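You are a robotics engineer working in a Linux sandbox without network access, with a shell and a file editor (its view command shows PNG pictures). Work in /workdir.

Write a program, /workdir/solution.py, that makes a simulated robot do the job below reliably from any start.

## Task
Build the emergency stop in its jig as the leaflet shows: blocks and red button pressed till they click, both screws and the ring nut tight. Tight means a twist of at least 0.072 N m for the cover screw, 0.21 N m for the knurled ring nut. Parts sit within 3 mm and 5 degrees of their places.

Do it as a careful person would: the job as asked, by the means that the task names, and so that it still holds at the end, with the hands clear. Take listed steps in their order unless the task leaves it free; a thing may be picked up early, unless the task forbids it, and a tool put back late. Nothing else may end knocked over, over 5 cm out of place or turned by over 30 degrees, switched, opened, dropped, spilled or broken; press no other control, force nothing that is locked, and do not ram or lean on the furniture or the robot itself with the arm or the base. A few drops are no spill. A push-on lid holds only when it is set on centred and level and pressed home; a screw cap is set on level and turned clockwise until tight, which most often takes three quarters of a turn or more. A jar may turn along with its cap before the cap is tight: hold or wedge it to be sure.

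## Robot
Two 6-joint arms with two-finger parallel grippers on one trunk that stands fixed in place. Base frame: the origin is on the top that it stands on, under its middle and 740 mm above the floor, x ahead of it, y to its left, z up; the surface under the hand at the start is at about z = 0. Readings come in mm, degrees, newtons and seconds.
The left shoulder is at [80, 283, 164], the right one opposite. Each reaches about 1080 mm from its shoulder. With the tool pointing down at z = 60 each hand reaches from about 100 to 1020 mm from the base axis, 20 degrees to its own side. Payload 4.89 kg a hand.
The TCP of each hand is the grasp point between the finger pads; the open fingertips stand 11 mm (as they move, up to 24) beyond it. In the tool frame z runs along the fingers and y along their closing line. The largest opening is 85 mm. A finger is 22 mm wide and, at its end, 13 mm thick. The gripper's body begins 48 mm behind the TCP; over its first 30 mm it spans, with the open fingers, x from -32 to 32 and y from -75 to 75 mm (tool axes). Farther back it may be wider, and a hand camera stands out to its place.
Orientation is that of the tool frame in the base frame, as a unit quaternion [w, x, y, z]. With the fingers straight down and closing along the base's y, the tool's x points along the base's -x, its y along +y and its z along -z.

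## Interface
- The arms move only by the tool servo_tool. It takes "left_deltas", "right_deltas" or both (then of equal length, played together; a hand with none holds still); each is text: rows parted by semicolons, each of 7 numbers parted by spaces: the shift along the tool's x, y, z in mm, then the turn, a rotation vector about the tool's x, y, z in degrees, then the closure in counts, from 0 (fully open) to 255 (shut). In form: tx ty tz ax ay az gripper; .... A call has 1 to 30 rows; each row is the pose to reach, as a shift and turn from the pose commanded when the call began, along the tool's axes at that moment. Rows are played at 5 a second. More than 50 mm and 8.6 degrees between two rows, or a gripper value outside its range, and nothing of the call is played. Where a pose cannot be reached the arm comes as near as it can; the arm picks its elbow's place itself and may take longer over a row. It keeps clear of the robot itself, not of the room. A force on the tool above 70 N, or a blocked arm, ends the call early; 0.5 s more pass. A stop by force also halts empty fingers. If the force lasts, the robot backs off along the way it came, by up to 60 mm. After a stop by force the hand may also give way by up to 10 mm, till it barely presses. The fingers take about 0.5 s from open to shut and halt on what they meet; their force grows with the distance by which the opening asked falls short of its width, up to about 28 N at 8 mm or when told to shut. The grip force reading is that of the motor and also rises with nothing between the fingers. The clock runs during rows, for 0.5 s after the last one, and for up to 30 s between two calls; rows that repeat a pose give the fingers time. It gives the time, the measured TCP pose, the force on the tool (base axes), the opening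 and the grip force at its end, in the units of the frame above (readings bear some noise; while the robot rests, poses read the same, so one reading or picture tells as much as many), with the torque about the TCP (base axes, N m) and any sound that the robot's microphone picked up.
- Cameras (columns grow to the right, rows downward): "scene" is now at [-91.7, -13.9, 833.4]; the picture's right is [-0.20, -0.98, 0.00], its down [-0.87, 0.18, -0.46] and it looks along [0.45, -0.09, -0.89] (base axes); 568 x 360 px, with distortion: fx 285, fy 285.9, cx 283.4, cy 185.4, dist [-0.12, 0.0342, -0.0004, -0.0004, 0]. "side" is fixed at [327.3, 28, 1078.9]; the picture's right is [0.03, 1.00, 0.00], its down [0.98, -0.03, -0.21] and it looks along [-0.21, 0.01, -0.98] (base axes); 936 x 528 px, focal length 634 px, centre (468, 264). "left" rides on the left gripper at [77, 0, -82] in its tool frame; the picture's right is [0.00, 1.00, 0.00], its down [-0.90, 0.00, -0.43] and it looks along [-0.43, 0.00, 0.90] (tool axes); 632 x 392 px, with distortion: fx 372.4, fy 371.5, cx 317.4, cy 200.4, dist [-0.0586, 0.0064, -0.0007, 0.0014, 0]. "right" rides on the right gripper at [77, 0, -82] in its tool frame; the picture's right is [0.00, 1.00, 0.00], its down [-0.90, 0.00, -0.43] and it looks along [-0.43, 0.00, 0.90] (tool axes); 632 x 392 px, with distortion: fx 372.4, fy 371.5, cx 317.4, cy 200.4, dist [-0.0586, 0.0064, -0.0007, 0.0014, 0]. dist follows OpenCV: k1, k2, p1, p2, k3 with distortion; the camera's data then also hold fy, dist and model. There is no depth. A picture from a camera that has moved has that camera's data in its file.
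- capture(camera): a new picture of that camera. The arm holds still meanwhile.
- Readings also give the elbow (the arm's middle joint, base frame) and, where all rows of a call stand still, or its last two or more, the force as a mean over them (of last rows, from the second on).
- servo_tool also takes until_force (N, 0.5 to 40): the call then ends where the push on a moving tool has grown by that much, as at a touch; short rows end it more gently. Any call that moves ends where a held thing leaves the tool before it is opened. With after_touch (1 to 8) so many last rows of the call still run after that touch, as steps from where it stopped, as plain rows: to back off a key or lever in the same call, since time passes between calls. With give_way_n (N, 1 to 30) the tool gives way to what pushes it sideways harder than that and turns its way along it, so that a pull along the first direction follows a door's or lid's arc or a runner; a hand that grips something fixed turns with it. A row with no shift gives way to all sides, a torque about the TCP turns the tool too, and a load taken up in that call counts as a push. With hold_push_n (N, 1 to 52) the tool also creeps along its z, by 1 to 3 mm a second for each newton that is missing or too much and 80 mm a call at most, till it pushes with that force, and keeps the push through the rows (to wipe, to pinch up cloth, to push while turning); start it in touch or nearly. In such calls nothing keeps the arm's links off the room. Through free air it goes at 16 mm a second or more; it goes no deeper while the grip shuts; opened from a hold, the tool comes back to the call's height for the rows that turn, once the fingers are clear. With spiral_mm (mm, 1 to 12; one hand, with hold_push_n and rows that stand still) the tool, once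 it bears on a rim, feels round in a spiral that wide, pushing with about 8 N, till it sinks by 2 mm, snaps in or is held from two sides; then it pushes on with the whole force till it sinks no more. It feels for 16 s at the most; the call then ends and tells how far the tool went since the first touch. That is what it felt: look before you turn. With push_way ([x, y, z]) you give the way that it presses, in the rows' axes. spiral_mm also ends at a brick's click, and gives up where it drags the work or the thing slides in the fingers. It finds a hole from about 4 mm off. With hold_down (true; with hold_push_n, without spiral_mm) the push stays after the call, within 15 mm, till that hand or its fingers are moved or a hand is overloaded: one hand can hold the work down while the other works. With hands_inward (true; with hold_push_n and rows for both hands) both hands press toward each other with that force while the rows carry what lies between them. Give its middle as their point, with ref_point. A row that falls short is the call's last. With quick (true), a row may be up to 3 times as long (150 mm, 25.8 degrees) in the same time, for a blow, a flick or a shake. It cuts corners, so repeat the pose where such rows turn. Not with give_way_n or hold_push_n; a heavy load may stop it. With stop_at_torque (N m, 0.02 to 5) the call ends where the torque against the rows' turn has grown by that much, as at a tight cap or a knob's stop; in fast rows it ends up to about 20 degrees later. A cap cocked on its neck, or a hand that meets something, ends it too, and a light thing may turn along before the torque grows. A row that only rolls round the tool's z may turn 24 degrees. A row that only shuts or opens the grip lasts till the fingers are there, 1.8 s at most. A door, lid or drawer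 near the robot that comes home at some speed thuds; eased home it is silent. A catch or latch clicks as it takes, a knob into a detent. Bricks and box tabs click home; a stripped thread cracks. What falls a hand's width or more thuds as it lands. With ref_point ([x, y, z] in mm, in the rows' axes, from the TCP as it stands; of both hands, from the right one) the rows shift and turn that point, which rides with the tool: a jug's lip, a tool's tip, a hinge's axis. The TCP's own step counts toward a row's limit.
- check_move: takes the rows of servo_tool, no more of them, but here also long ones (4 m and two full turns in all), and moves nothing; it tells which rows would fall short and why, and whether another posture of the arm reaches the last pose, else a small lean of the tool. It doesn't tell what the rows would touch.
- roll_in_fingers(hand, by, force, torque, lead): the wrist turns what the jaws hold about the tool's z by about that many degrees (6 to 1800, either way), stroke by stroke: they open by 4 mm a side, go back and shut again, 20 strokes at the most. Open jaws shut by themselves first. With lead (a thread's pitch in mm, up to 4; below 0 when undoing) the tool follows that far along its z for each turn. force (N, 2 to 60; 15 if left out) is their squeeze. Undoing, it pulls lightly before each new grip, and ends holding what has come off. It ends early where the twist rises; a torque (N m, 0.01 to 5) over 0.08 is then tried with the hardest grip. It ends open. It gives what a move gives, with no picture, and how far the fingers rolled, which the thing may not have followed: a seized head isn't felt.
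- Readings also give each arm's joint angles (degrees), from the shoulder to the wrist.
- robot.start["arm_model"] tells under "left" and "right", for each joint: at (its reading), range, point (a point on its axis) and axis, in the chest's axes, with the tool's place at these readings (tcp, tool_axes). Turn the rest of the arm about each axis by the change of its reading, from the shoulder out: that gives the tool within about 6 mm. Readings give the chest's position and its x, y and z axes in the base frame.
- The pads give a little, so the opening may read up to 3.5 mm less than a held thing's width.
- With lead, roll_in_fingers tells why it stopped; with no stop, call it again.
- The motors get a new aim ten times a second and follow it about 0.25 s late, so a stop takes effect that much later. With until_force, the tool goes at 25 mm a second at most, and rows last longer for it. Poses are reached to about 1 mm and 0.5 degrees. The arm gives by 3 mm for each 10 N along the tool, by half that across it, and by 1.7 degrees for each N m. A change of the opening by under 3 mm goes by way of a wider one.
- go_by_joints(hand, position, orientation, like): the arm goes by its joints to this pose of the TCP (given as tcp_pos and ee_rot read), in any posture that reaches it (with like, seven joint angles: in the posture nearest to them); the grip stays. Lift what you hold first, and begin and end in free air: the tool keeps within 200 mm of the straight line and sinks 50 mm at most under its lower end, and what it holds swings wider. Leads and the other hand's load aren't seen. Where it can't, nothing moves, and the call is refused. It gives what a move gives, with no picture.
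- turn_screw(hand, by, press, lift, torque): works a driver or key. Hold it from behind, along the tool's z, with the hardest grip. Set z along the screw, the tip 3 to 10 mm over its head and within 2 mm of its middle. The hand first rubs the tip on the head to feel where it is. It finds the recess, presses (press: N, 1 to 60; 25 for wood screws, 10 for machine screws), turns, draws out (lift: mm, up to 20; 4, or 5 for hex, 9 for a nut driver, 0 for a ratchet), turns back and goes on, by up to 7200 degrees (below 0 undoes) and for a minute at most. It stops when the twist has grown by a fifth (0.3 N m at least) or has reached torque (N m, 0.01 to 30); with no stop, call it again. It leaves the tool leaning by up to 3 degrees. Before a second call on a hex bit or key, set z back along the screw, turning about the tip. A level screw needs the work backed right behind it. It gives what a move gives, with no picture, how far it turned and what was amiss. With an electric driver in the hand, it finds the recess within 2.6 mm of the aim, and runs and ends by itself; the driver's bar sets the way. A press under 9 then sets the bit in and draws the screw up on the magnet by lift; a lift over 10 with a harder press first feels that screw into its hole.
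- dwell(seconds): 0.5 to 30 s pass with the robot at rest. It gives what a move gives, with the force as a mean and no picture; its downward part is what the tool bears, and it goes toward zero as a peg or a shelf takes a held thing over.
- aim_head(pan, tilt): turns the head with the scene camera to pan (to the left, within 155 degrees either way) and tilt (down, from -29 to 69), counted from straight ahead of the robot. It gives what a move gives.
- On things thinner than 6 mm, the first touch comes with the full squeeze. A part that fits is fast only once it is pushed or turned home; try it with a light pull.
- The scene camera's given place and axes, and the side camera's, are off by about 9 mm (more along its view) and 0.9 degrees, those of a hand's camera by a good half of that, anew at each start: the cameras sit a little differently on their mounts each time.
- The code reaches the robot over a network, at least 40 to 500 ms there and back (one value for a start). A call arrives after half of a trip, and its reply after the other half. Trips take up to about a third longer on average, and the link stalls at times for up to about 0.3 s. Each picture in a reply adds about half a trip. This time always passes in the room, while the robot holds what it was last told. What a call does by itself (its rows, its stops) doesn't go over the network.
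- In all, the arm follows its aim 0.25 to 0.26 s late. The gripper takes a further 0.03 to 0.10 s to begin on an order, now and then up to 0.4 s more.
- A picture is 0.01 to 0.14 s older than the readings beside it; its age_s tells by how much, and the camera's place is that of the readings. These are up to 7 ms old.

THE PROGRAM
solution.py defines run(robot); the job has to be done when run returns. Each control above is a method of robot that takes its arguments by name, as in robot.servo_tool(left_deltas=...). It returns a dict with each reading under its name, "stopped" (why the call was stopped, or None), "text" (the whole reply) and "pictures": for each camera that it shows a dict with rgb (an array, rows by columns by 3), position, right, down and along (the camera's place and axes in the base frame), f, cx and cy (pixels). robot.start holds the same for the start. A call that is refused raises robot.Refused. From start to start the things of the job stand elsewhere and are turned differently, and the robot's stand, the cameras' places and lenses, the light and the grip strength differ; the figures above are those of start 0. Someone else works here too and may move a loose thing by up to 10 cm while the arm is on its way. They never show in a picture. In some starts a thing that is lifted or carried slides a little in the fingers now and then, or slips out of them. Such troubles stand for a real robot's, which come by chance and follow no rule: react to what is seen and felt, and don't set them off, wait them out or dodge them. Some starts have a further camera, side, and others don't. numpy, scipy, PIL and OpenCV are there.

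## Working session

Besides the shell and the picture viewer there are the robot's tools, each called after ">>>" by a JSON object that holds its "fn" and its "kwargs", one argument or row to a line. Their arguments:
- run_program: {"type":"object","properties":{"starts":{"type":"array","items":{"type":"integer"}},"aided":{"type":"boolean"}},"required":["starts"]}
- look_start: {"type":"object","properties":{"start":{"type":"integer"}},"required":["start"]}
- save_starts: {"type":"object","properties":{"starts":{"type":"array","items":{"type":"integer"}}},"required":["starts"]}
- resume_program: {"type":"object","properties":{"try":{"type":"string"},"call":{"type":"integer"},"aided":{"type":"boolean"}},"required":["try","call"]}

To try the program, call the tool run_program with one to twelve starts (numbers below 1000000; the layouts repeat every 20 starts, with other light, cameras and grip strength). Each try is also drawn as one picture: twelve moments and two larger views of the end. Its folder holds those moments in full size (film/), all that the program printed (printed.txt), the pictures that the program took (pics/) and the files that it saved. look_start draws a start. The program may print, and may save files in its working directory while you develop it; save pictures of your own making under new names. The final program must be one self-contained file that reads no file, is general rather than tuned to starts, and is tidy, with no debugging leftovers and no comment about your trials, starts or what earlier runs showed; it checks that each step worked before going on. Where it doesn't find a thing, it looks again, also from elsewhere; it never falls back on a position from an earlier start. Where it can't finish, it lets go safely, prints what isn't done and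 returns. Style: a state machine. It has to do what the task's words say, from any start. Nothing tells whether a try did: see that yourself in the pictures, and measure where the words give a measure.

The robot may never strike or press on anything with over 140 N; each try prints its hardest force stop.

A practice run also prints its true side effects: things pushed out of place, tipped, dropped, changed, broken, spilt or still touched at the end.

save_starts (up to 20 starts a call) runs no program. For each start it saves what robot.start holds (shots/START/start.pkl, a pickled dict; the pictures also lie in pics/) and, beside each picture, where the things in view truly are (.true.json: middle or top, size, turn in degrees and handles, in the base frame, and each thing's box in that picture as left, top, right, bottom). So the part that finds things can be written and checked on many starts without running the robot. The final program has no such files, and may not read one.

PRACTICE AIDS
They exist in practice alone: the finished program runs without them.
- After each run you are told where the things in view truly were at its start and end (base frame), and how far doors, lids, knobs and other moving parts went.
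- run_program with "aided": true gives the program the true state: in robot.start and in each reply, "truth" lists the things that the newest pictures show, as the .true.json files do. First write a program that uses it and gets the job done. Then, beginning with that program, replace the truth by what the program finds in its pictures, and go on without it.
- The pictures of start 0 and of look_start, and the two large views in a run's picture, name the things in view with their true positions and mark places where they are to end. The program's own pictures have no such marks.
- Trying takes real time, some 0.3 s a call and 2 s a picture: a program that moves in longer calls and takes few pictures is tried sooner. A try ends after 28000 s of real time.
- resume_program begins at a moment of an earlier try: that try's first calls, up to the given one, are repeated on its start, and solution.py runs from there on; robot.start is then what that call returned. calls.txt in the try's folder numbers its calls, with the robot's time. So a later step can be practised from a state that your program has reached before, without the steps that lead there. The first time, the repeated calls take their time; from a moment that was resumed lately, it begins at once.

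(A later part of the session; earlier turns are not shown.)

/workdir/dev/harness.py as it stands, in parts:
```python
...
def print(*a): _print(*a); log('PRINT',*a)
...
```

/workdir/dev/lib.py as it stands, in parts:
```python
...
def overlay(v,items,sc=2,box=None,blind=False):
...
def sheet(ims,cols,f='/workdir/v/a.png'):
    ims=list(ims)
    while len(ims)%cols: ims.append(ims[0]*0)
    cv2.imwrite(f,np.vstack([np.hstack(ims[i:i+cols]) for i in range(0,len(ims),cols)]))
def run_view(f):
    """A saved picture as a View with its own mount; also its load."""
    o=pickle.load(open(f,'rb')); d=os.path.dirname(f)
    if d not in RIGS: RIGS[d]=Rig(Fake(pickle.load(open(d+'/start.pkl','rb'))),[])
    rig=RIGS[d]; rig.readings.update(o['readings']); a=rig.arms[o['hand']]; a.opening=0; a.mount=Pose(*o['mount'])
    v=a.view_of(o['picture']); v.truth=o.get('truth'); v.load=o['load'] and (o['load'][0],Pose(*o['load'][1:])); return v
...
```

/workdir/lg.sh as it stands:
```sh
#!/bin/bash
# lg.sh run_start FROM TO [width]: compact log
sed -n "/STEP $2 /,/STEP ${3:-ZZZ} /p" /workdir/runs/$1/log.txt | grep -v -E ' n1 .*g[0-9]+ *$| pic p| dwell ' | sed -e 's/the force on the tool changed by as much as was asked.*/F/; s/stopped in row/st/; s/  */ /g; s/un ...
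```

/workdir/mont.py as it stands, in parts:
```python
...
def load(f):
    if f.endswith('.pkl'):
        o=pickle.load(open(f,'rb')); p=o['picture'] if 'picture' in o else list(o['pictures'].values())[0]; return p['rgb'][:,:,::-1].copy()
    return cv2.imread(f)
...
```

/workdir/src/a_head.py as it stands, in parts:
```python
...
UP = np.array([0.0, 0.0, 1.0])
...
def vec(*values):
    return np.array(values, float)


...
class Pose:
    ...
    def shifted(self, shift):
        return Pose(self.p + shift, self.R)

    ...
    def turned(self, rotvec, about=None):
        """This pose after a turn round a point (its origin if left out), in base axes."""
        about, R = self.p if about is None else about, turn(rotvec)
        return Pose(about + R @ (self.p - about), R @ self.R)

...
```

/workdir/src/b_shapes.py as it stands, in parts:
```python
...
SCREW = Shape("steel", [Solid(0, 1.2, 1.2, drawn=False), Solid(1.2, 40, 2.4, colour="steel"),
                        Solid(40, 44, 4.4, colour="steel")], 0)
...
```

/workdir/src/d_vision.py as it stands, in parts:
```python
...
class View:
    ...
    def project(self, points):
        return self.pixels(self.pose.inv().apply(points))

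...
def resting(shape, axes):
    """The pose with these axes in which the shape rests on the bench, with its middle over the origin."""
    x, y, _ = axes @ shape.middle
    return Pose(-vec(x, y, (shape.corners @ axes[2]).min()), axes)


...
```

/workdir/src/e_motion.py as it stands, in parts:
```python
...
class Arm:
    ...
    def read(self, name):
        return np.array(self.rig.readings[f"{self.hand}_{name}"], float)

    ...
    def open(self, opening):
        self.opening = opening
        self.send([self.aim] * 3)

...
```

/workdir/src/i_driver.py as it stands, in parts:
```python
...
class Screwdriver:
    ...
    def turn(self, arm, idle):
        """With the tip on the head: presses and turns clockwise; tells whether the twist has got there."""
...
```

```bash
cd /workdir && cat src/c_kin.py; grep -n 'while ' src/*.py; grep -m1 'joint 6 at its end' runs/040_start8/log.txt | cut -c100-400; python3 - <<'E'
import pickle
o=pickle.load(open('/workdir/runs/040_start8/start.pkl','rb')); print(o['arm_model']['left']['range'],o['arm_model']['right']['range'])
import glob
for f in sorted(glob.glob('/workdir/runs/040_start8/p*.pkl'))[-2:]:
    o=pickle.load(open(f,'rb')); print(f,o['hand'],o['readings']['left_joint angles'],o['readings']['left_tcp_pos'])
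E
```

```text
# ------------------------------------------------- arm model and obstacles

SIDE = {"left": 1, "right": -1}
OTHER = {"left": "right", "right": "left"}
UPPER_ARM, FOREARM, WRIST_STEP, TOOL_LENGTH = 425.0, 392.0, 100.0, 242.0
UPPER_ARM_OFFSET, FOREARM_OFFSET, WRIST_OFFSET = 138.0, 7.0, 134.0
ROLL_LIMIT = 172.0
ROOM = (vec(-300, -745, -100), vec(715, 745, 1300))


def fingertip(opening):
    """How far the fingertips stand beyond the TCP."""
    return float(np.interp(opening, [0, 20, 42, 58, 72, 85], [24, 24.2, 22.3, 19.5, 15.8, 11]))


def gripper_spheres(opening):
    """The gripper with its camera as spheres in the tool frame."""
    tip, pad = fingertip(opening), opening / 2
    chains = [beads([0, 0, -140], [0, 0, -95], 40, 3), beads([0, 0, -70], [0, 0, -70], 30, 1),
              beads([40, 0, -110], [79, 0, -92], 19, 3), beads([-42, 0, -102], [-42, 0, -82], 20, 2)]
    for s in BOTH:
        chains += [beads([0, s * 30, -68], [0, s * 58, -74], 20, 3),
                   beads([0, s * 60, -58], [0, s * 62, -44], 17, 2),
                   beads([0, s * (pad + 17), tip - 42], [0, s * (pad + 24), tip - 52], 15, 2)]
        for x in BOTH:
            chains += [beads([4.5 * x, s * (pad + 6.5), tip - 6.5], [4.5 * x, s * (pad + 7.5), tip - 30], 6.5, 4),
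                       beads([10 * x, s * (pad + 1), tip - 1], [10 * x, s * (pad + 12), tip - 1], 1, 2)]
    return join(chains)


MAST = join([beads([0, 0, 20], [0, 0, 60], 50, 2), beads([0, 0, 100], [-160, 0, 780], 30, 24),
             beads([-150, 0, 850], [-150, 0, 850], 130, 1)])
MAST_BAR = Solid(93, 113, 109, 25, x=-30)


def column(base):
    return beads(base - 120 * UP, base + 15 * UP, 62, 4)


class Skeleton:
    """One arm with its elbow up, for a row of tool poses (p: n x 3, R: n x 3 x 3)."""

    def __init__(self, hand, base, p, R):
        s, z_tool = SIDE[hand], R[:, :, 2]
        self.base, self.p, self.R = base, p, R
        self.wrist3 = p - TOOL_LENGTH * z_tool
        d = self.wrist3 - base
        radius = np.hypot(d[:, 0], d[:, 1])
        heading = np.arctan2(d[:, 1], d[:, 0]) + s * np.arcsin(np.minimum(WRIST_OFFSET / radius, 1))
        ahead = np.c_[np.cos(heading), np.sin(heading), 0 * heading]
        self.aside = s * np.c_[np.sin(heading), -np.cos(heading), 0 * heading]
        step = unit(s * np.cross(self.aside, z_tool))
        self.wrist2 = self.wrist3 - WRIST_STEP * step
        self.wrist1 = self.wrist2 - WRIST_OFFSET * self.aside
        out, up = ((self.wrist1 - base) * ahead).sum(1), self.wrist1[:, 2] - base[2]
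        span = np.clip(np.hypot(out, up), 40, UPPER_ARM + FOREARM)
        shoulder = np.arctan2(out, up) - np.arccos(np.clip(
            (span**2 + UPPER_ARM**2 - FOREARM**2) / (2 * span * UPPER_ARM), -1, 1))
        self.elbow = base + UPPER_ARM * (np.sin(shoulder)[:, None] * ahead + np.cos(shoulder)[:, None] * UP)
        self.heading = np.degrees(heading)
        self.roll = np.degrees(np.arctan2((np.cross(step, R[:, :, 0]) * z_tool).sum(1),
                                          -(step * R[:, :, 0]).sum(1)))
        self.reachable = ((radius > WRIST_OFFSET + 25) & (span > 135) & (span < 805)
                          & (np.degrees(shoulder) > -90) & (np.abs(self.roll) < ROLL_LIMIT)
                          & (np.abs(self.heading) < 160) & (np.abs((self.aside * z_tool).sum(1)) < 0.9))

    def spheres(self, tool):
        """Groups of spheres: column and upper arm, forearm, wrist, gripper."""
        side, base, z_tool = self.aside, np.broadcast_to(self.base, self.p.shape), self.R[:, :, 2]
        upper = join([column(base), beads(base + 50 * side, base + 152 * side, 62, 4),
                      beads(base + UPPER_ARM_OFFSET * side, self.elbow + UPPER_ARM_OFFSET * side, 52, 11)])
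        fore = join([beads(self.elbow + 25 * side, self.elbow + 148 * side, 58, 4),
                     beads(self.elbow + FOREARM_OFFSET * side, self.wrist1 + FOREARM_OFFSET * side, 41, 12),
                     beads(self.wrist1 - 14 * side, self.wrist1 + 50 * side, 42, 3)])
        step = unit(self.wrist3 - self.wrist2)
        wrist = join([beads(self.wrist2 - 50 * side, self.wrist2, 42, 2),
                      beads(self.wrist2 - 12 * step, self.wrist3, 42, 4),
                      beads(self.wrist3 - 20 * z_tool, self.wrist3 + 75 * z_tool, 42, 4)])
        gripper = (self.p[:, None] + tool[0] @ self.R.transpose(0, 2, 1), tool[1])
        return upper, fore, wrist, gripper

src/b_shapes.py:197:    """Something on the bench; pose is None while its place is not known."""
src/e_motion.py:158:            while way[-1] not in (1, -9999):
src/e_motion.py:211:        while poses:
src/e_motion.py:213:            while count < min(30, len(poses)) and self.aim.angle_to(poses[count]) < 165:
src/f_grips.py:162:    """The least gap between two hands that hold a thing like this, while either of them is open."""
src/g_scout.py:71:            while self.spot([view], thing):
src/h_hands.py:229:        while rolled < angle - 10 and len(stops) < 2:
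src/i_driver.py:94:        while left > 0:
src/j_job.py:85:        while self.step is not Step.DONE and failures[self.step] < ATTEMPTS:
: 9, 'stop_at_torque': 0.07} left hand out of reach, approached as far as the arm can: row 25 (row 25: joint 6 at its end (1 is at the shoulder); short by 0.0 mm and 1.0 degrees)
[[-170.0, 170.0], [-95.0, 112.0], [0.0, 0.0], [2.0, 164.0], [-66.0, 273.0], [-170.0, 170.0], [-175.0, 175.0]] [[-170.0, 170.0], [-95.0, 112.0], [0.0, 0.0], [2.0, 164.0], [-66.0, 273.0], [-170.0, 170.0], [-175.0, 175.0]]
/workdir/runs/040_start8/p042.pkl left [57.4, -9.9, 0.0, 109.5, 99.7, 89.8, -13.0] [169.9, -1.1, 275.5]
/workdir/runs/040_start8/p043.pkl left [63.1, 3.4, 0.0, 97.3, 100.9, 89.2, -67.1] [168.8, -98.2, 273.6]
```

```bash
cd /workdir && for s in 102 108; do echo == $s; grep -m3 -B3 'out of reach' runs/040_start$s/log.txt | head -5 | cut -c1-200; done; echo == 18; ./lg.sh 040_start18 TERMINAL ZZZ 170 | head -42; echo == 16;  ./lg.sh 040_start16 TIGHTEN_FIRST_SCREW ZZZ 170 | grep -E 'grip|held|STEP|PRINT' | head -14
```

```text
== 102
  #261 t806 servo l n19 [169.6 -98.6 248.8] y-130 l0.5 F[-1.4 -0.4  0.2] w33.6 g41 {'until_force': 3} stopped in row 13 (left hand): the force on the tool changed by as much as was asked; the commande
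  #262 t812 servo l n30 [170.3 -98.9 247.7] y170 l0.5 F[0.4 0.2 7.4] w33.6 g41 {'hold_push_n': 9, 'stop_at_torque': 0.07} 
 twist 0.004 wt -8.0 tip [ -1.8  -0.2 179.8] [173.0, 106.0]
  #268 t824 servo l n30 [168.7 -99.5 247.6] y121 l0.7 F[-0.1 -0.4  7.2] w33.6 g41 {'hold_push_n': 9, 'stop_at_torque': 0.07} left hand out of reach, approached as far as the arm can: row 25 (row 25: j
 twist 0.014 wt -7.5 tip [ -1.8  -0.2 179.8] [132.0, 106.0]
== 108
 twist -0.004 wt -6.9 tip [ -2.8   0.3 180.3] [114.0, -172.0]
  #275 t891 servo l n30 [169.3 -98.4 248.2] y125 l0.7 F[-0.7 -0.5  7.7] w33.1 g33 {'hold_push_n': 9, 'stop_at_torque': 0.07} 
 twist 0.032 wt -8.0 tip [ -2.8   0.3 180.3] [114.0, 130.0]
  #281 t897 servo l n10 [169.  -98.3 248.2] y121 l0.7 F[ 0.2 -0.2  8.3] w33.1 g33 {'hold_push_n': 9, 'stop_at_torque': 0.07} left hand out of reach, approached as far as the arm can: row 3 (row 3: joi
 twist 0.012 wt -8.2 tip [ -2.8   0.3 180.3] [114.0, 129.0]
== 18
STEP TERMINAL call 78 t206 real 384
 grip terminal block right y20 l16 w38 o56.0 c107 end [129.9 27.3 58.9] y90 l16
 #79 t212 r n18 [ 58.8 98.4 119.2] y20 l15.7 F[ 0.1 -1.2 0.4] w56.0 g0 
 confirm terminal block [31.5 87.2 20. ] y108.8 t0 TRUE [31. 87. 20.] y19.0 t0 err [0.5 0.2 0. ]
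 #81 t218 r n19 [39.7 90.4 48.7] y19 l15.7 F[-0.2 -0.4 0.9] w56.0 g0 {'uf': 4} 
 #83 t220 r n3 [38.9 89.5 47.8] y19 l15.7 F[0.1 0.4 0.6] w37.6 g25 
 #84 t222 r n5 [39. 89. 93.2] y19 l15.7 F[-0.3 -0.3 -1.6] w37.6 g26 
 #85 t226 r n16 [129.4 27. 109.1] y90 l15.9 F[-0.3 0.4 -0.3] w37.6 g26 
 held terminal block d[-1.3 -0.4 0.3] rot[0.2 0.5 0.4] a0.86 at[-6.5 -0.5 48.5] tilt 0.3 TRUE [129. 19. 82.] y90.0 t0 err [ 0.6 1.1 -1.4]
 case [0.23, 0.04, 0.0] -0.02
 #88 t230 r n11 [130. 25.3 66.7] y90 l15.4 F[ 0.2 -0.1 -0.3] w37.6 g26 {'uf': 3.0} 
 #90 t233 r n12 [130. 25.8 58.1] y90 l15.5 F[-1. -0.2 0.6] w37.6 g26 {'uf': 12} st 11 (right hand): F
 #91 t236 r n9 [130.1 25.9 57.9] y90 l15.5 F[-1.2 0.5 1. ] w37.6 g26 {'uf': 24} st 8 (right hand): F
 TAP terminal block True from [ 0.3 -0.4 8.3] to [ 0.5 0.2 -0.6] tool[-0.2 -0.5 -0. ]
 #92 t237 r n2 [130.1 25.4 66.8] y90 l15.4 F[-0.5 0.9 -0.9] w37.6 g25 
 #94 t240 r n12 [129.6 25.9 57.7] y90 l15.5 F[0.8 0.4 0.8] w37.6 g25 {'uf': 12} st 11 (right hand): F
 #95 t242 r n8 [129.7 26.1 57.6] y90 l15.5 F[ 0.2 -0.7 1. ] w37.6 g25 {'uf': 24} st 7 (right hand): F
 TAP terminal block True from [-0.1 -0.2 8.7] to [ 0.1 0.4 -0.9] tool[-0.4 -0.1 -0.1]
 #96 t243 r n2 [129.8 25.8 67.6] y90 l15.5 F[ 0. 0.6 -1.4] w37.6 g25 
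 #98 t247 r n12 [130.1 25.8 57.9] y90 l15.5 F[-0.2 0.3 1.4] w37.6 g25 {'uf': 12} st 11 (right hand): F
 #99 t249 r n8 [130.1 25.7 57.9] y90 l15.3 F[-1.5 2.3 2.7] w37.6 g25 {'uf': 24} st 7 (right hand): F
 TAP terminal block True from [0.1 0.1 9. ] to [ 0.5 0.2 -0.6] tool[-0.2 -0.5 -0. ]
 #100 t250 r n6 [130.1 25.2 67.7] y90 l15.2 F[-0.6 3.5 -2.7] w37.6 g25 {'give_way_n': 1.5} 
PRINT Trouble with the terminal block: the terminal block goes down but does not click
 #102 t254 r n16 [106.1 42. 89.3] y73 l13.3 F[ 0.7 -0.6 1.6] w0.0 g18 heard: pop | st 5 (right hand): the held thing left the tool; the commanded pose is now the measured
PRINT Trouble with emptying the right hand: the terminal block has left the right hand
STEP TERMINAL call 102 t254 real 445
 #103 t256 r n6 [102.2 38.6 101.3] y60 l0.6 F[-2.1 0.1 0.2] w85.1 g0 
 finds terminal block [(0.83, 0.57)]
 spot terminal block (array([139.9, 19.6, 37. ]), 8, 90)
 #105 t259 r n4 [131.8 9.9 157.1] y60 l0.3 F[ 0. -0.2 -0.2] w85.1 g0 
 #107 t263 r n14 [150.1 11. 161. ] y150 l0.3 F[-0.4 -0.7 -0.8] w85.1 g0 
 #109 t268 r n21 [132.8 26.3 161.8] y-14 l0.4 F[0. 1.6 0. ] w85.1 g0 
 #110 t269 r n4 [130.7 27. 161.7] y-30 l0.4 F[ 0.7 -0.5 0.3] w85.1 g0 
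 examine terminal block None
 finds terminal block []
 spot terminal block False
 #112 t285 r n21 [110.5 36.1 111.2] y134 l0.1 F[-1. -0.3 -0.1] w85.1 g0 
 #113 t286 r n4 [108.2 37.2 106.5] y150 l0.1 F[ 0.5 -0.2 -0.6] w85.1 g0 
 finds terminal block [(0.89, 0.67), (0.89, 0.67)]
 spot terminal block (array([136.3, 18.9, 38. ]), 1, 180)
 #115 t290 r n4 [145.2 10.2 163. ] y150 l0.1 F[ 0.4 -0.9 -0.8] w85.1 g0 
== 16
STEP TIGHTEN_FIRST_SCREW call 229 t846 real 1062
 grip screwdriver right y72 l0 w33 o51.0 c23 end [ 238.2 -121.4 238. ] y-60 l44
 held screwdriver d[-4.1 0.8 7.7] rot[-0. 3.5 -0.2] a0.32 at[-143.3 1.1 31.7] tilt 40.4 TRUE [275. 41. 201.] y-117.0 t50 err [-1. 0.6 -7.2]
 held screwdriver d[ 0.3 1.2 -0.3] rot[-0.8 0.2 0. ] a0.49 at[ 1.2 2.7 180.8] tilt 0.8 TRUE [224. 44. 200.] y6.0 t90 err [-1.8 4.2 -4.4]
 held screwdriver d[ 0.6 -0.6 -0. ] rot[ 0.5 0.5 -0. ] a0.56 at[ 4. 1.1 176. ] tilt 0.8 TRUE [222. 44. 190.] y-84.0 t89 err [-2.8 6.4 0.6]
STEP TIGHTEN_SECOND_SCREW call 326 t1047 real 1285
 held screwdriver d[-1.7 -0.5 -3.1] rot[-0. -0.2 -0. ] a0.65 at[ 2.6 0.7 170.8] tilt 0.5 TRUE [224. -52. 194.] y-37.0 t88 err [-4.5 2.5 5.4]
 held screwdriver d[-1. -0.1 -1.7] rot[ 0. 0.4 -0. ] a0.57 at[ 0.7 0.6 174.5] tilt 0.4 TRUE [224. -52. 191.] y-22.0 t89 err [-3.1 2.3 1.5]
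STEP RETURN_DRIVER call 391 t1171 real 1451
PRINT Trouble with putting the screwdriver back: the hands find no place to pass the screwdriver on
PRINT Trouble with emptying the left hand: the hands find no place to pass the screwdriver on
STEP RETURN_DRIVER call 391 t1171 real 1452
PRINT Trouble with putting the screwdriver back: the hands find no place to pass the screwdriver on
PRINT Trouble with emptying the left hand: the hands find no place to pass the screwdriver on
```

```bash
cd /workdir && grep -E 'heard' runs/040_start18/log.txt | cut -c1-150; echo; cat runs/0[34]*_start*/log.txt | grep -o -E 'heard: [a-z, ]*' | sort | uniq -c; echo; for f in runs/03[89]_start*/log.txt runs/040*/log.txt; do awk -v f=$f '/^STEP/{s=$2} /TAP (first contact|second contact|terminal|red)/{ if (prev !~ /heard/ && $0 ~ /True/) print f, s, $0} {prev=$0}' $f; done | cut -c1-150; grep -A8 -B3 -m1 '^  #90 ' runs/040_start18/log.txt | cut -c1-260; python3 - <<'E'
import pickle,glob
for f in sorted(glob.glob('/workdir/runs/040_start18/p02[2-6].pkl')):
    o=pickle.load(open(f,'rb'))
    print(f[-8:-4],o['readings']['t'],[(t['name'][:8],t['centre'],t.get('tilt')) for t in o['truth'] if 'case' in t['name'] or 'block' in t['name']])
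E
```

```text
  #57 t175 servo r n12 [129.8  44.   59.5] y-90 l0.6 F[ 0.5 -1.1  1. ] w32.0 g26 {'until_force': 12} heard: snap | stopped in row 11 (right hand): the
  #75 t203 servo r n12 [130.   58.6  58.7] y-90 l0.5 F[-1.   0.8  0.4] w32.0 g25 {'until_force': 12} heard: snap | stopped in row 11 (right hand): the
  #102 t254 servo r n16 [106.1  42.   89.3] y73 l13.3 F[ 0.7 -0.6  1.6] w0.0 g18  heard: pop | stopped in row 5 (right hand): the held thing left the 

      5 heard: pop 
     16 heard: pop, snap 
    113 heard: snap 
     10 heard: snap, pop 
      2 heard: thud 

runs/040_start18/log.txt TERMINAL  TAP terminal block True from [ 0.3 -0.4  8.3] to [ 0.5  0.2 -0.6] tool[-0.2 -0.5 -0. ]
runs/040_start18/log.txt TERMINAL  TAP terminal block True from [-0.1 -0.2  8.7] to [ 0.1  0.4 -0.9] tool[-0.4 -0.1 -0.1]
runs/040_start18/log.txt TERMINAL  TAP terminal block True from [0.1 0.1 9. ] to [ 0.5  0.2 -0.6] tool[-0.2 -0.5 -0. ]
  #87 t227 servo r n1 [129.7  26.1 110.3] y90 l15.4 F[-0.3 -0.3 -1. ] w37.6 g26  
  #88 t230 servo r n11 [130.   25.3  66.7] y90 l15.4 F[ 0.2 -0.1 -0.3] w37.6 g26 {'until_force': 3.0} 
  #89 t231 servo r n1 [130.   25.3  66.8] y90 l15.4 F[ 0.3  0.3 -0.8] w37.6 g26  
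  #90 t233 servo r n12 [130.   25.8  58.1] y90 l15.5 F[-1.  -0.2  0.6] w37.6 g26 {'until_force': 12} stopped in row 11 (right hand): the force on the tool changed by as much as was asked; the commanded pose now lies on the row's line, as far along as the tool 
  #91 t236 servo r n9 [130.1  25.9  57.9] y90 l15.5 F[-1.2  0.5  1. ] w37.6 g26 {'until_force': 24} stopped in row 8 (right hand): the force on the tool changed by as much as was asked; the commanded pose now lies on the row's line, as far along as the tool go
 TAP terminal block True from [ 0.3 -0.4  8.3] to [ 0.5  0.2 -0.6] tool[-0.2 -0.5 -0. ]
  #92 t237 servo r n2 [130.1  25.4  66.8] y90 l15.4 F[-0.5  0.9 -0.9] w37.6 g25  
  #93 t237 servo r n1 [129.5  25.5  67.2] y90 l15.4 F[ 1.4  0.7 -1.3] w37.6 g25  
  #94 t240 servo r n12 [129.6  25.9  57.7] y90 l15.5 F[0.8 0.4 0.8] w37.6 g25 {'until_force': 12} stopped in row 11 (right hand): the force on the tool changed by as much as was asked; the commanded pose now lies on the row's line, as far along as the tool got
  #95 t242 servo r n8 [129.7  26.1  57.6] y90 l15.5 F[ 0.2 -0.7  1. ] w37.6 g25 {'until_force': 24} stopped in row 7 (right hand): the force on the tool changed by as much as was asked; the commanded pose now lies on the row's line, as far along as the tool go
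 TAP terminal block True from [-0.1 -0.2  8.7] to [ 0.1  0.4 -0.9] tool[-0.4 -0.1 -0.1]
  #96 t243 servo r n2 [129.8  25.8  67.6] y90 l15.5 F[ 0.   0.6 -1.4] w37.6 g25  
p022 212.1 [('contact ', [130.0, 41.0, 31.0], 0), ('contact ', [130.0, 59.0, 31.0], 0), ('terminal', [31.0, 87.0, 20.0], 0), ('switch c', [130.0, 48.0, 20.0], 0)]
p023 226.2 [('contact ', [130.0, 41.0, 31.0], 0), ('contact ', [130.0, 59.0, 31.0], 0), ('terminal', [129.0, 19.0, 82.0], 0), ('switch c', [130.0, 48.0, 20.0], 0)]
p024 255.8 [('contact ', [139.0, 41.0, 40.0], 23), ('contact ', [141.0, 59.0, 39.0], 17), ('terminal', [140.0, 19.0, 39.0], 23), ('switch c', [145.0, 48.0, 28.0], 17)]
p025 258.9 [('contact ', [139.0, 41.0, 40.0], 23), ('contact ', [141.0, 59.0, 39.0], 17), ('terminal', [140.0, 19.0, 39.0], 23), ('switch c', [145.0, 48.0, 28.0], 17)]
p026 262.7 [('contact ', [139.0, 41.0, 40.0], 23), ('contact ', [141.0, 59.0, 39.0], 17), ('terminal', [140.0, 19.0, 39.0], 23), ('switch c', [145.0, 48.0, 28.0], 17)]
```

```bash
cd /workdir && for f in runs/03[89]_start*/log.txt runs/040*/log.txt; do awk '/^STEP/{s=$2} /heard/{match($0,/heard: [a-z, ]*/); print s, substr($0,RSTART,RLENGTH)}' $f; done | sort | uniq -c; grep -h -B2 -A3 -E 'heard: (pop, snap|snap, pop)' runs/040_start3/log.txt | cut -c1-140 | head -16
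```

```text
     18 BUTTON heard: snap 
     30 FIRST_CONTACT heard: snap 
      2 SECOND_CONTACT heard: pop 
     10 SECOND_CONTACT heard: pop, snap 
     11 SECOND_CONTACT heard: snap 
      9 SECOND_CONTACT heard: snap, pop 
      2 TERMINAL heard: pop 
     29 TERMINAL heard: snap 
      1 TIGHTEN_FIRST_SCREW heard: thud 
  #71 t202 servo l n11 [130.   57.9  72.8] y-90 l0.6 F[-1.4  0.  -0.2] w32.0 g36 {'until_force': 3.0} stopped in row 11 (left hand): the for
  #72 t203 servo l n1 [128.8  59.1  75.8] y-90 l0.3 F[-0.1 -0.4 -0.3] w32.0 g37  
  #73 t207 servo l n17 [129.8  58.7  59.3] y-90 l0.3 F[0.  0.1 0.6] w32.0 g37 {'until_force': 12} heard: pop, snap | stopped in row 15 (left
 TAP second contact block True from [-1.4  0.3 17.1] to [-0.6 -0.1  0.6] tool[-0.1 -0.6  0. ]
  #74 t208 servo l n3 [129.8  58.7  59.2] y-90 l0.3 F[ 0.6 -0.5  0.4] w41.1 g0  
  #75 t210 servo l n3 [128.6  58.9 109.7] y-90 l0.1 F[-0.3 -0.4  0.1] w41.1 g0  
```

```bash
cd /workdir && for f in runs/03[89]_start*/log.txt runs/040*/log.txt; do echo -n "${f:5:12} "; sed -n '/STEP SECOND_CONTACT/,/STEP TERMINAL/p' $f | grep -E 'heard| grip |TAP' | sed -E 's/ grip second contact block (l|r)[a-z]* y[-0-9]* (l[0-9]*) (w[0-9]*) .*end (\[[^]]*\]).*/\1 \2 \3 \4/; s/.*(heard: [a-z, ]*).*/\1/; s/ TAP second contact block (T|F)[a-z]* from .* to (\[[^]]*\]) tool.*/\1\2/' | tr '\n' ' ' | tr -s ' ' | cut -c1-170; echo; done; python3 - <<'E'
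import pickle
o=pickle.load(open('/workdir/runs/040_start3/p026.pkl','rb')); print([t for t in o['truth'] if 'contact' in t['name']][:1])
E
grep -h -B3 -A3 -E 'heard: pop \|' runs/03[89]*/log.txt | cut -c1-130 | head -24
```

```text
038_start0/l r l0 w32 [130. 59. 60.] heard: snap, pop T[-0.3 -0.2 0.1] 

038_start1/l r l0 w32 [130. 59. 60.] heard: snap T[-0. 0.5 0.2] 

038_start2/l r l0 w32 [170. -58.9 60. ] heard: pop, snap T[0.2 0.4 0.4] 

038_start3/l l l0 w32 [130. 59. 60.] F[-0.2 -1.3 11.5] heard: pop, snap T[-0.6 0.4 1.7] 

038_start4/l r l0 w32 [129.9 63. 60. ] heard: snap T[0.4 0.2 0.3] 

038_start6/l r l0 w32 [130. 59.2 60. ] heard: pop F[-0.1 -0.6 5.2] heard: snap T[-0.1 -0.7 0.5] 

039_start10/ r l0 w32 [130.1 58.9 60. ] heard: snap T[0.2 1. 0.5] 

039_start11/ l l0 w32 [ 220.1 -109. 60. ] heard: snap T[ 0.4 -0.4 0.9] 

039_start12/ r l0 w32 [130. 59. 60.] F[1. 0.8 6.2] F[-0.9 1.3 6.3] heard: snap, pop T[-0.1 -1.2 0.4] 

039_start13/ r l0 w32 [130. 59. 60.] heard: snap, pop T[-0.6 0.3 1.4] 

039_start14/ l l0 w32 [129.9 159. 60. ] heard: pop, snap T[ 0.8 -0.2 0.4] 

039_start15/ l l0 w32 [130. 59. 60.] heard: snap T[0.4 1.4 0.1] 

039_start16/ l l0 w32 [220. -9. 60.] heard: snap, pop T[0.5 0. 0.8] 

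039_start17/  grip second contact block None grip second contact block None l l8 w14 [ 170.4 -200. 49.8] l l0 w32 [170.1 -59. 60. ] heard: snap, pop T[0.1 0.3 0.7] 

039_start5/l r l0 w32 [130. 59. 60.] heard: pop F[ 0.2 -0.4 4.2] heard: snap T[ 0.4 -0.2 0.2] 

039_start7/l r l0 w32 [129.9 58.9 60. ] heard: pop, snap T[ 0.5 -0.3 0.1] 

039_start8/l l l0 w32 [170.1 -59. 60. ] heard: pop, snap T[-0.5 -0.2 0.2] 

039_start9/l r l0 w32 [129.9 59. 60. ] r l0 w32 [129.9 59. 60. ] F[0.2 1.3 5.9] heard: snap T[-0.4 -0.5 0.6] 

040_start102 r l0 w32 [170.2 -59. 60. ] heard: snap, pop T[-0.1 0.1 0.7] 

040_start103 l l0 w32 [130. 59. 60.] l l8 w32 [130. 65.3 59.8] heard: snap T[-0.1 -0.8 0.6] 

040_start108 l l0 w32 [170.2 -58.9 60. ] F[-0.4 0.5 12.1] heard: pop, snap T[-0.5 0.7 0.7] 

040_start11/ l l0 w32 [ 219.9 -109. 60. ] heard: pop, snap T[-0.4 0.2 -0.3] 

040_start117  grip second contact block None grip second contact block None l l8 w14 [ 170.4 -200. 49.8] l l0 w32 [170. -59. 60.] F[ 0.4 -0.9 5.6] F[-1.1 -0.2 4.4] F[ 0.1 -2.7 6. ] he

040_start14/ l l0 w32 [129.9 159. 60. ] heard: snap, pop T[ 0.3 -0.9 0.5] 

040_start16/ r l0 w32 [220.1 -9. 60. ] heard: snap, pop T[0.4 0.8 0.6] 

040_start18/ r l0 w32 [130. 59. 60.] heard: snap T[-0.4 -1.2 -0.5] 

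040_start19/ r l0 w32 [129.9 58.9 60. ] heard: snap T[-0.8 1.8 0.3] 

040_start2/l r l0 w32 [170. -58.9 60. ] heard: snap, pop T[0.6 0.2 0.4] 

040_start3/l l l0 w32 [130. 59. 60.] heard: pop, snap T[-0.6 -0.1 0.6] 

040_start8/l l l0 w32 [169.9 -58.9 60. ] heard: pop, snap T[-0.1 -0.2 0.5] 

[{'name': 'contact block', 'centre': [130.0, 59.0, 31.0], 'size': [14.0, 32.0, 42.0], 'yaw': -89.0, 'tilt': 0, 'foot_top_z': [10.0, 52.0]}]
  #66 t179 servo r n11 [130.2  58.   71.7] y-90 l0.5 F[ 0.1  0.8 -1. ] w32.2 g31 {'until_force': 3.0} stopped in row 11 (right han
  #67 t180 servo r n1 [130.5  57.8  75.1] y-90 l0.5 F[-0.1  0.   0.9] w32.2 g31  
  #68 t181 servo r n1 [129.5  56.6  74. ] y-90 l0.5 F[-0.3 -0.2  0.9] w32.2 g30  
  #69 t184 servo r n16 [129.8  57.9  64.7] y-90 l0.5 F[-0.3 -0.7  1.4] w32.2 g31 {'until_force': 12} heard: pop | stopped in row 1
 TAP second contact block False from [-0.4 -1.9 14.5] to [-0.1 -0.6  5.2] tool[-0.6 -0.1 -0. ]
  #70 t185 servo r n2 [128.9  57.9  75.1] y-90 l0.5 F[ 0.8  1.  -0.5] w32.2 g31  
  #71 t186 servo r n1 [130.   58.1  73.9] y-90 l0.7 F[0.4 0.2 0.1] w32.2 g31  
--
 TAP terminal block False from [-0.9  0.9 37.3] to [-0.2 -0.8 33. ] tool[ 0.8  0.2 -0. ]
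  #280 t702 servo l n1 [218.7 -71.7  98.9] y90 l1.3 F[-0.1  0.3  0.9] w37.7 g31  
  #281 t702 servo l n1 [220.1 -71.1  98.8] y90 l0.8 F[ 0.6 -0.2  0.1] w37.7 g31  
  #282 t705 servo l n30 [221.4 -70.8  93.4] y90 l0.8 F[ 0.9 -0.8 -0.4] w37.7 g30 {'until_force': 12} heard: pop | stopped in row 8
 TAP terminal block False from [ 0.  -0.8 37.1] to [ 1.3 -0.5 31.7] tool[ 0.5 -1.3 -0. ]
  #283 t706 servo l n1 [220.8 -70.7  99.1] y90 l0.8 F[ 0.9 -0.2  0. ] w37.7 g30  
  #284 t707 servo l n1 [219.9 -69.8  99.1] y90 l1.3 F[-0.2  0.2 -0.2] w37.7 g30  
--
  #71 t212 servo r n11 [129.7  59.1  67.5] y-90 l0.3 F[ 0.3 -0.7 -0.4] w31.9 g28 {'until_force': 3.0} 
  #72 t213 servo r n1 [130.3  59.3  67.6] y-90 l0.3 F[-0.4 -0.3 -0.8] w31.9 g28  
  #73 t214 servo r n1 [130.2  59.3  67.7] y-90 l0.3 F[-1.  -0.7 -0.4] w31.9 g28  
  #74 t217 servo r n12 [129.9  58.9  63.9] y-90 l0.3 F[ 0.3  0.5 -0.7] w31.9 g28 {'until_force': 12} heard: pop | stopped in row 7
 TAP second contact block False from [0.5 0.  8. ] to [ 0.2 -0.4  4.2] tool[-0.4  0.2  0. ]
  #75 t218 servo r n1 [129.1  59.5  69.3] y-90 l0.3 F[ 0.1  0.  -0.1] w31.9 g28  
  #76 t219 servo r n1 [129.7  59.   69.2] y-90 l0.6 F[ 0.8 -0.4  0.1] w31.9 g28  
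```

```bash
cd /workdir && ./lg.sh 040_start2 SECOND_SCREW ZZZ 150 | grep -v -E '^ #|spot .* False|finds second screw \[\]' | head -30; grep -E 'pic p|spot second|examine' runs/040_start2/log.txt | sed -n '30,44p' | tr '\n' ' ' | tr -s ' '; export OMP_NUM_THREADS=1 OPENBLAS_NUM_THREADS=1; ls runs/040_start2/job* runs/040_start3/job*COVER* | tr '\n' ' '
```

```text
STEP SECOND_SCREW call 161 t459 real 710
 grip second screw right y30 l0 w9 o27.0 c26 end [169.8 -98.9 90. ] y-120 l0
 confirm second screw [209.8 190.1 27. ] y89.7 t0 TRUE [210. 190. 27.] y-90.0 t0 err [-0.2 0.1 0. ]
PRINT Trouble with setting in the second screw: the second screw has left the right hand
STEP SECOND_SCREW call 171 t489 real 746
 blocked: the left arm has no room at its goal
 blocked: the right arm has no room at its goal
 finds second screw [(0.75, 0.59), (0.68, 0.7)]
 spot second screw (array([365. , 12.3, 3.5]), 103, 87)
 examine second screw None
 finds second screw [(0.66, 0.63), (0.69, 0.49)]
 spot second screw (array([ 360.3, -336.8, 3.5]), -92, 87)
 examine second screw None
 finds second screw [(0.69, 0.49)]
 spot second screw (array([ 371.9, -337.8, 3.5]), 122, 87)
 examine second screw None
PRINT Trouble with setting in the second screw: the second screw is nowhere to be seen
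STEP SECOND_SCREW call 269 t720 real 946
 blocked: the left arm has no room at its goal
 blocked: the right arm has no room at its goal
 finds second screw [(0.79, 0.74), (0.74, 0.55)]
 spot second screw (array([ 361.2, -203.6, 3.5]), 88, 87)
 examine second screw None
 finds second screw [(0.69, 0.71), (0.73, 0.53)]
 spot second screw (array([361.4, 199.6, 3.5]), -88, 87)
 examine second screw None
 finds second screw [(0.82, 0.51), (0.67, 0.5)]
 spot second screw (array([-167.4, -218.9, 3.5]), 176, 87)
 examine second screw None
 finds second screw [(0.63, 0.6)]
 #112 pic p028 right #122 pic p029 right #164 pic p030 right #174 pic p031 left spot second screw False #176 pic p032 left spot second screw False #179 pic p033 left spot second screw False #181 pic p034 left spot second screw False #183 pic p035 left spot second screw False #186 pic p036 right spot second screw False runs/040_start2/job_0000_SURVEY.pkl runs/040_start2/job_0041_FIRST_CONTACT.pkl runs/040_start2/job_0061_SECOND_CONTACT.pkl runs/040_start2/job_0079_TERMINAL.pkl runs/040_start2/job_0094_COVER.pkl runs/040_start2/job_0110_FIRST_SCREW.pkl runs/040_start2/job_0128_RUN_FIRST_SCREW.pkl runs/040_start2/job_0161_SECOND_SCREW.pkl runs/040_start2/job_0171_SECOND_SCREW.pkl runs/040_start2/job_0269_SECOND_SCREW.pkl runs/040_start2/job_0334_SECOND_SCREW.pkl runs/040_start3/job_0128_COVER.pkl 
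```

```bash
cd /workdir && export OMP_NUM_THREADS=1 OPENBLAS_NUM_THREADS=1; grep -E '^  #1(69|7[0-5]) ' runs/040_start2/log.txt | cut -c1-170; python3 - <<'E'
exec(open('/workdir/dev/lib.py').read())
ims=[]
for n in (31,32,33,34):
    v=run_view(f'/workdir/runs/040_start2/p0{n}.pkl')
    print([t for t in v.truth if 'screw' in t['name'] and 'cover' in t['name']][-1:])
    q=resting(SCREW,turn((0,87,0))).turned(17*UP,0*UP).shifted(vec(165,22,18))
    im=overlay(v,[],1,None,True); u=v.project([[165,22,21]])[0]; cv2.circle(im,tuple(u.astype(int)),50,(255,0,255),1)
    ims.append(im)
sheet(ims,2)
E
```

```text
  #169 t483 servo r n3 [209.5 189.5  60.3] y30 l0.3 F[0.9 0.6 0.7] w8.8 g40  
  #170 t485 servo r n5 [210.3 190.3 104.5] y30 l0.1 F[ 0.8 -0.4 -0.1] w8.8 g40  
  #171 t489 servo r n23 [182.4 -16.  154.4] y-77 l0.4 F[-0.5  1.1  1.1] w0.0 g33  stopped in row 15 (right hand): the held thing left the tool; the commanded pose is now 
  #172 t492 servo r n10 [  14.8 -136.1  429.3] y-48 l0.0 F[ 0.2 -0.1  0.8] w0.0 g32  
  #173 t496 servo l n13 [187.1 -21.4 102. ] y-90 l0.3 F[ 0.6 -0.8 -0.6] w85.3 g0  
  #174 pic p031 left
  #175 t502 servo l n22 [181.2  -9.5 105. ] y60 l0.1 F[-0.1  0.4 -0.7] w85.3 g0  
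[{'name': 'cover screw', 'centre': [165.0, 22.0, 21.0], 'size': [9.0, 9.0, 44.0], 'yaw': -73.0, 'tilt': 86, 'foot_top_z': [14.0, 29.0]}]
[{'name': 'cover screw', 'centre': [165.0, 22.0, 21.0], 'size': [9.0, 9.0, 44.0], 'yaw': -73.0, 'tilt': 86, 'foot_top_z': [14.0, 29.0]}]
[{'name': 'cover screw', 'centre': [165.0, 22.0, 21.0], 'size': [9.0, 9.0, 44.0], 'yaw': -73.0, 'tilt': 86, 'foot_top_z': [14.0, 29.0]}]
[{'name': 'cover screw', 'centre': [165.0, 22.0, 21.0], 'size': [9.0, 9.0, 44.0], 'yaw': -73.0, 'tilt': 86, 'foot_top_z': [14.0, 29.0]}]
```

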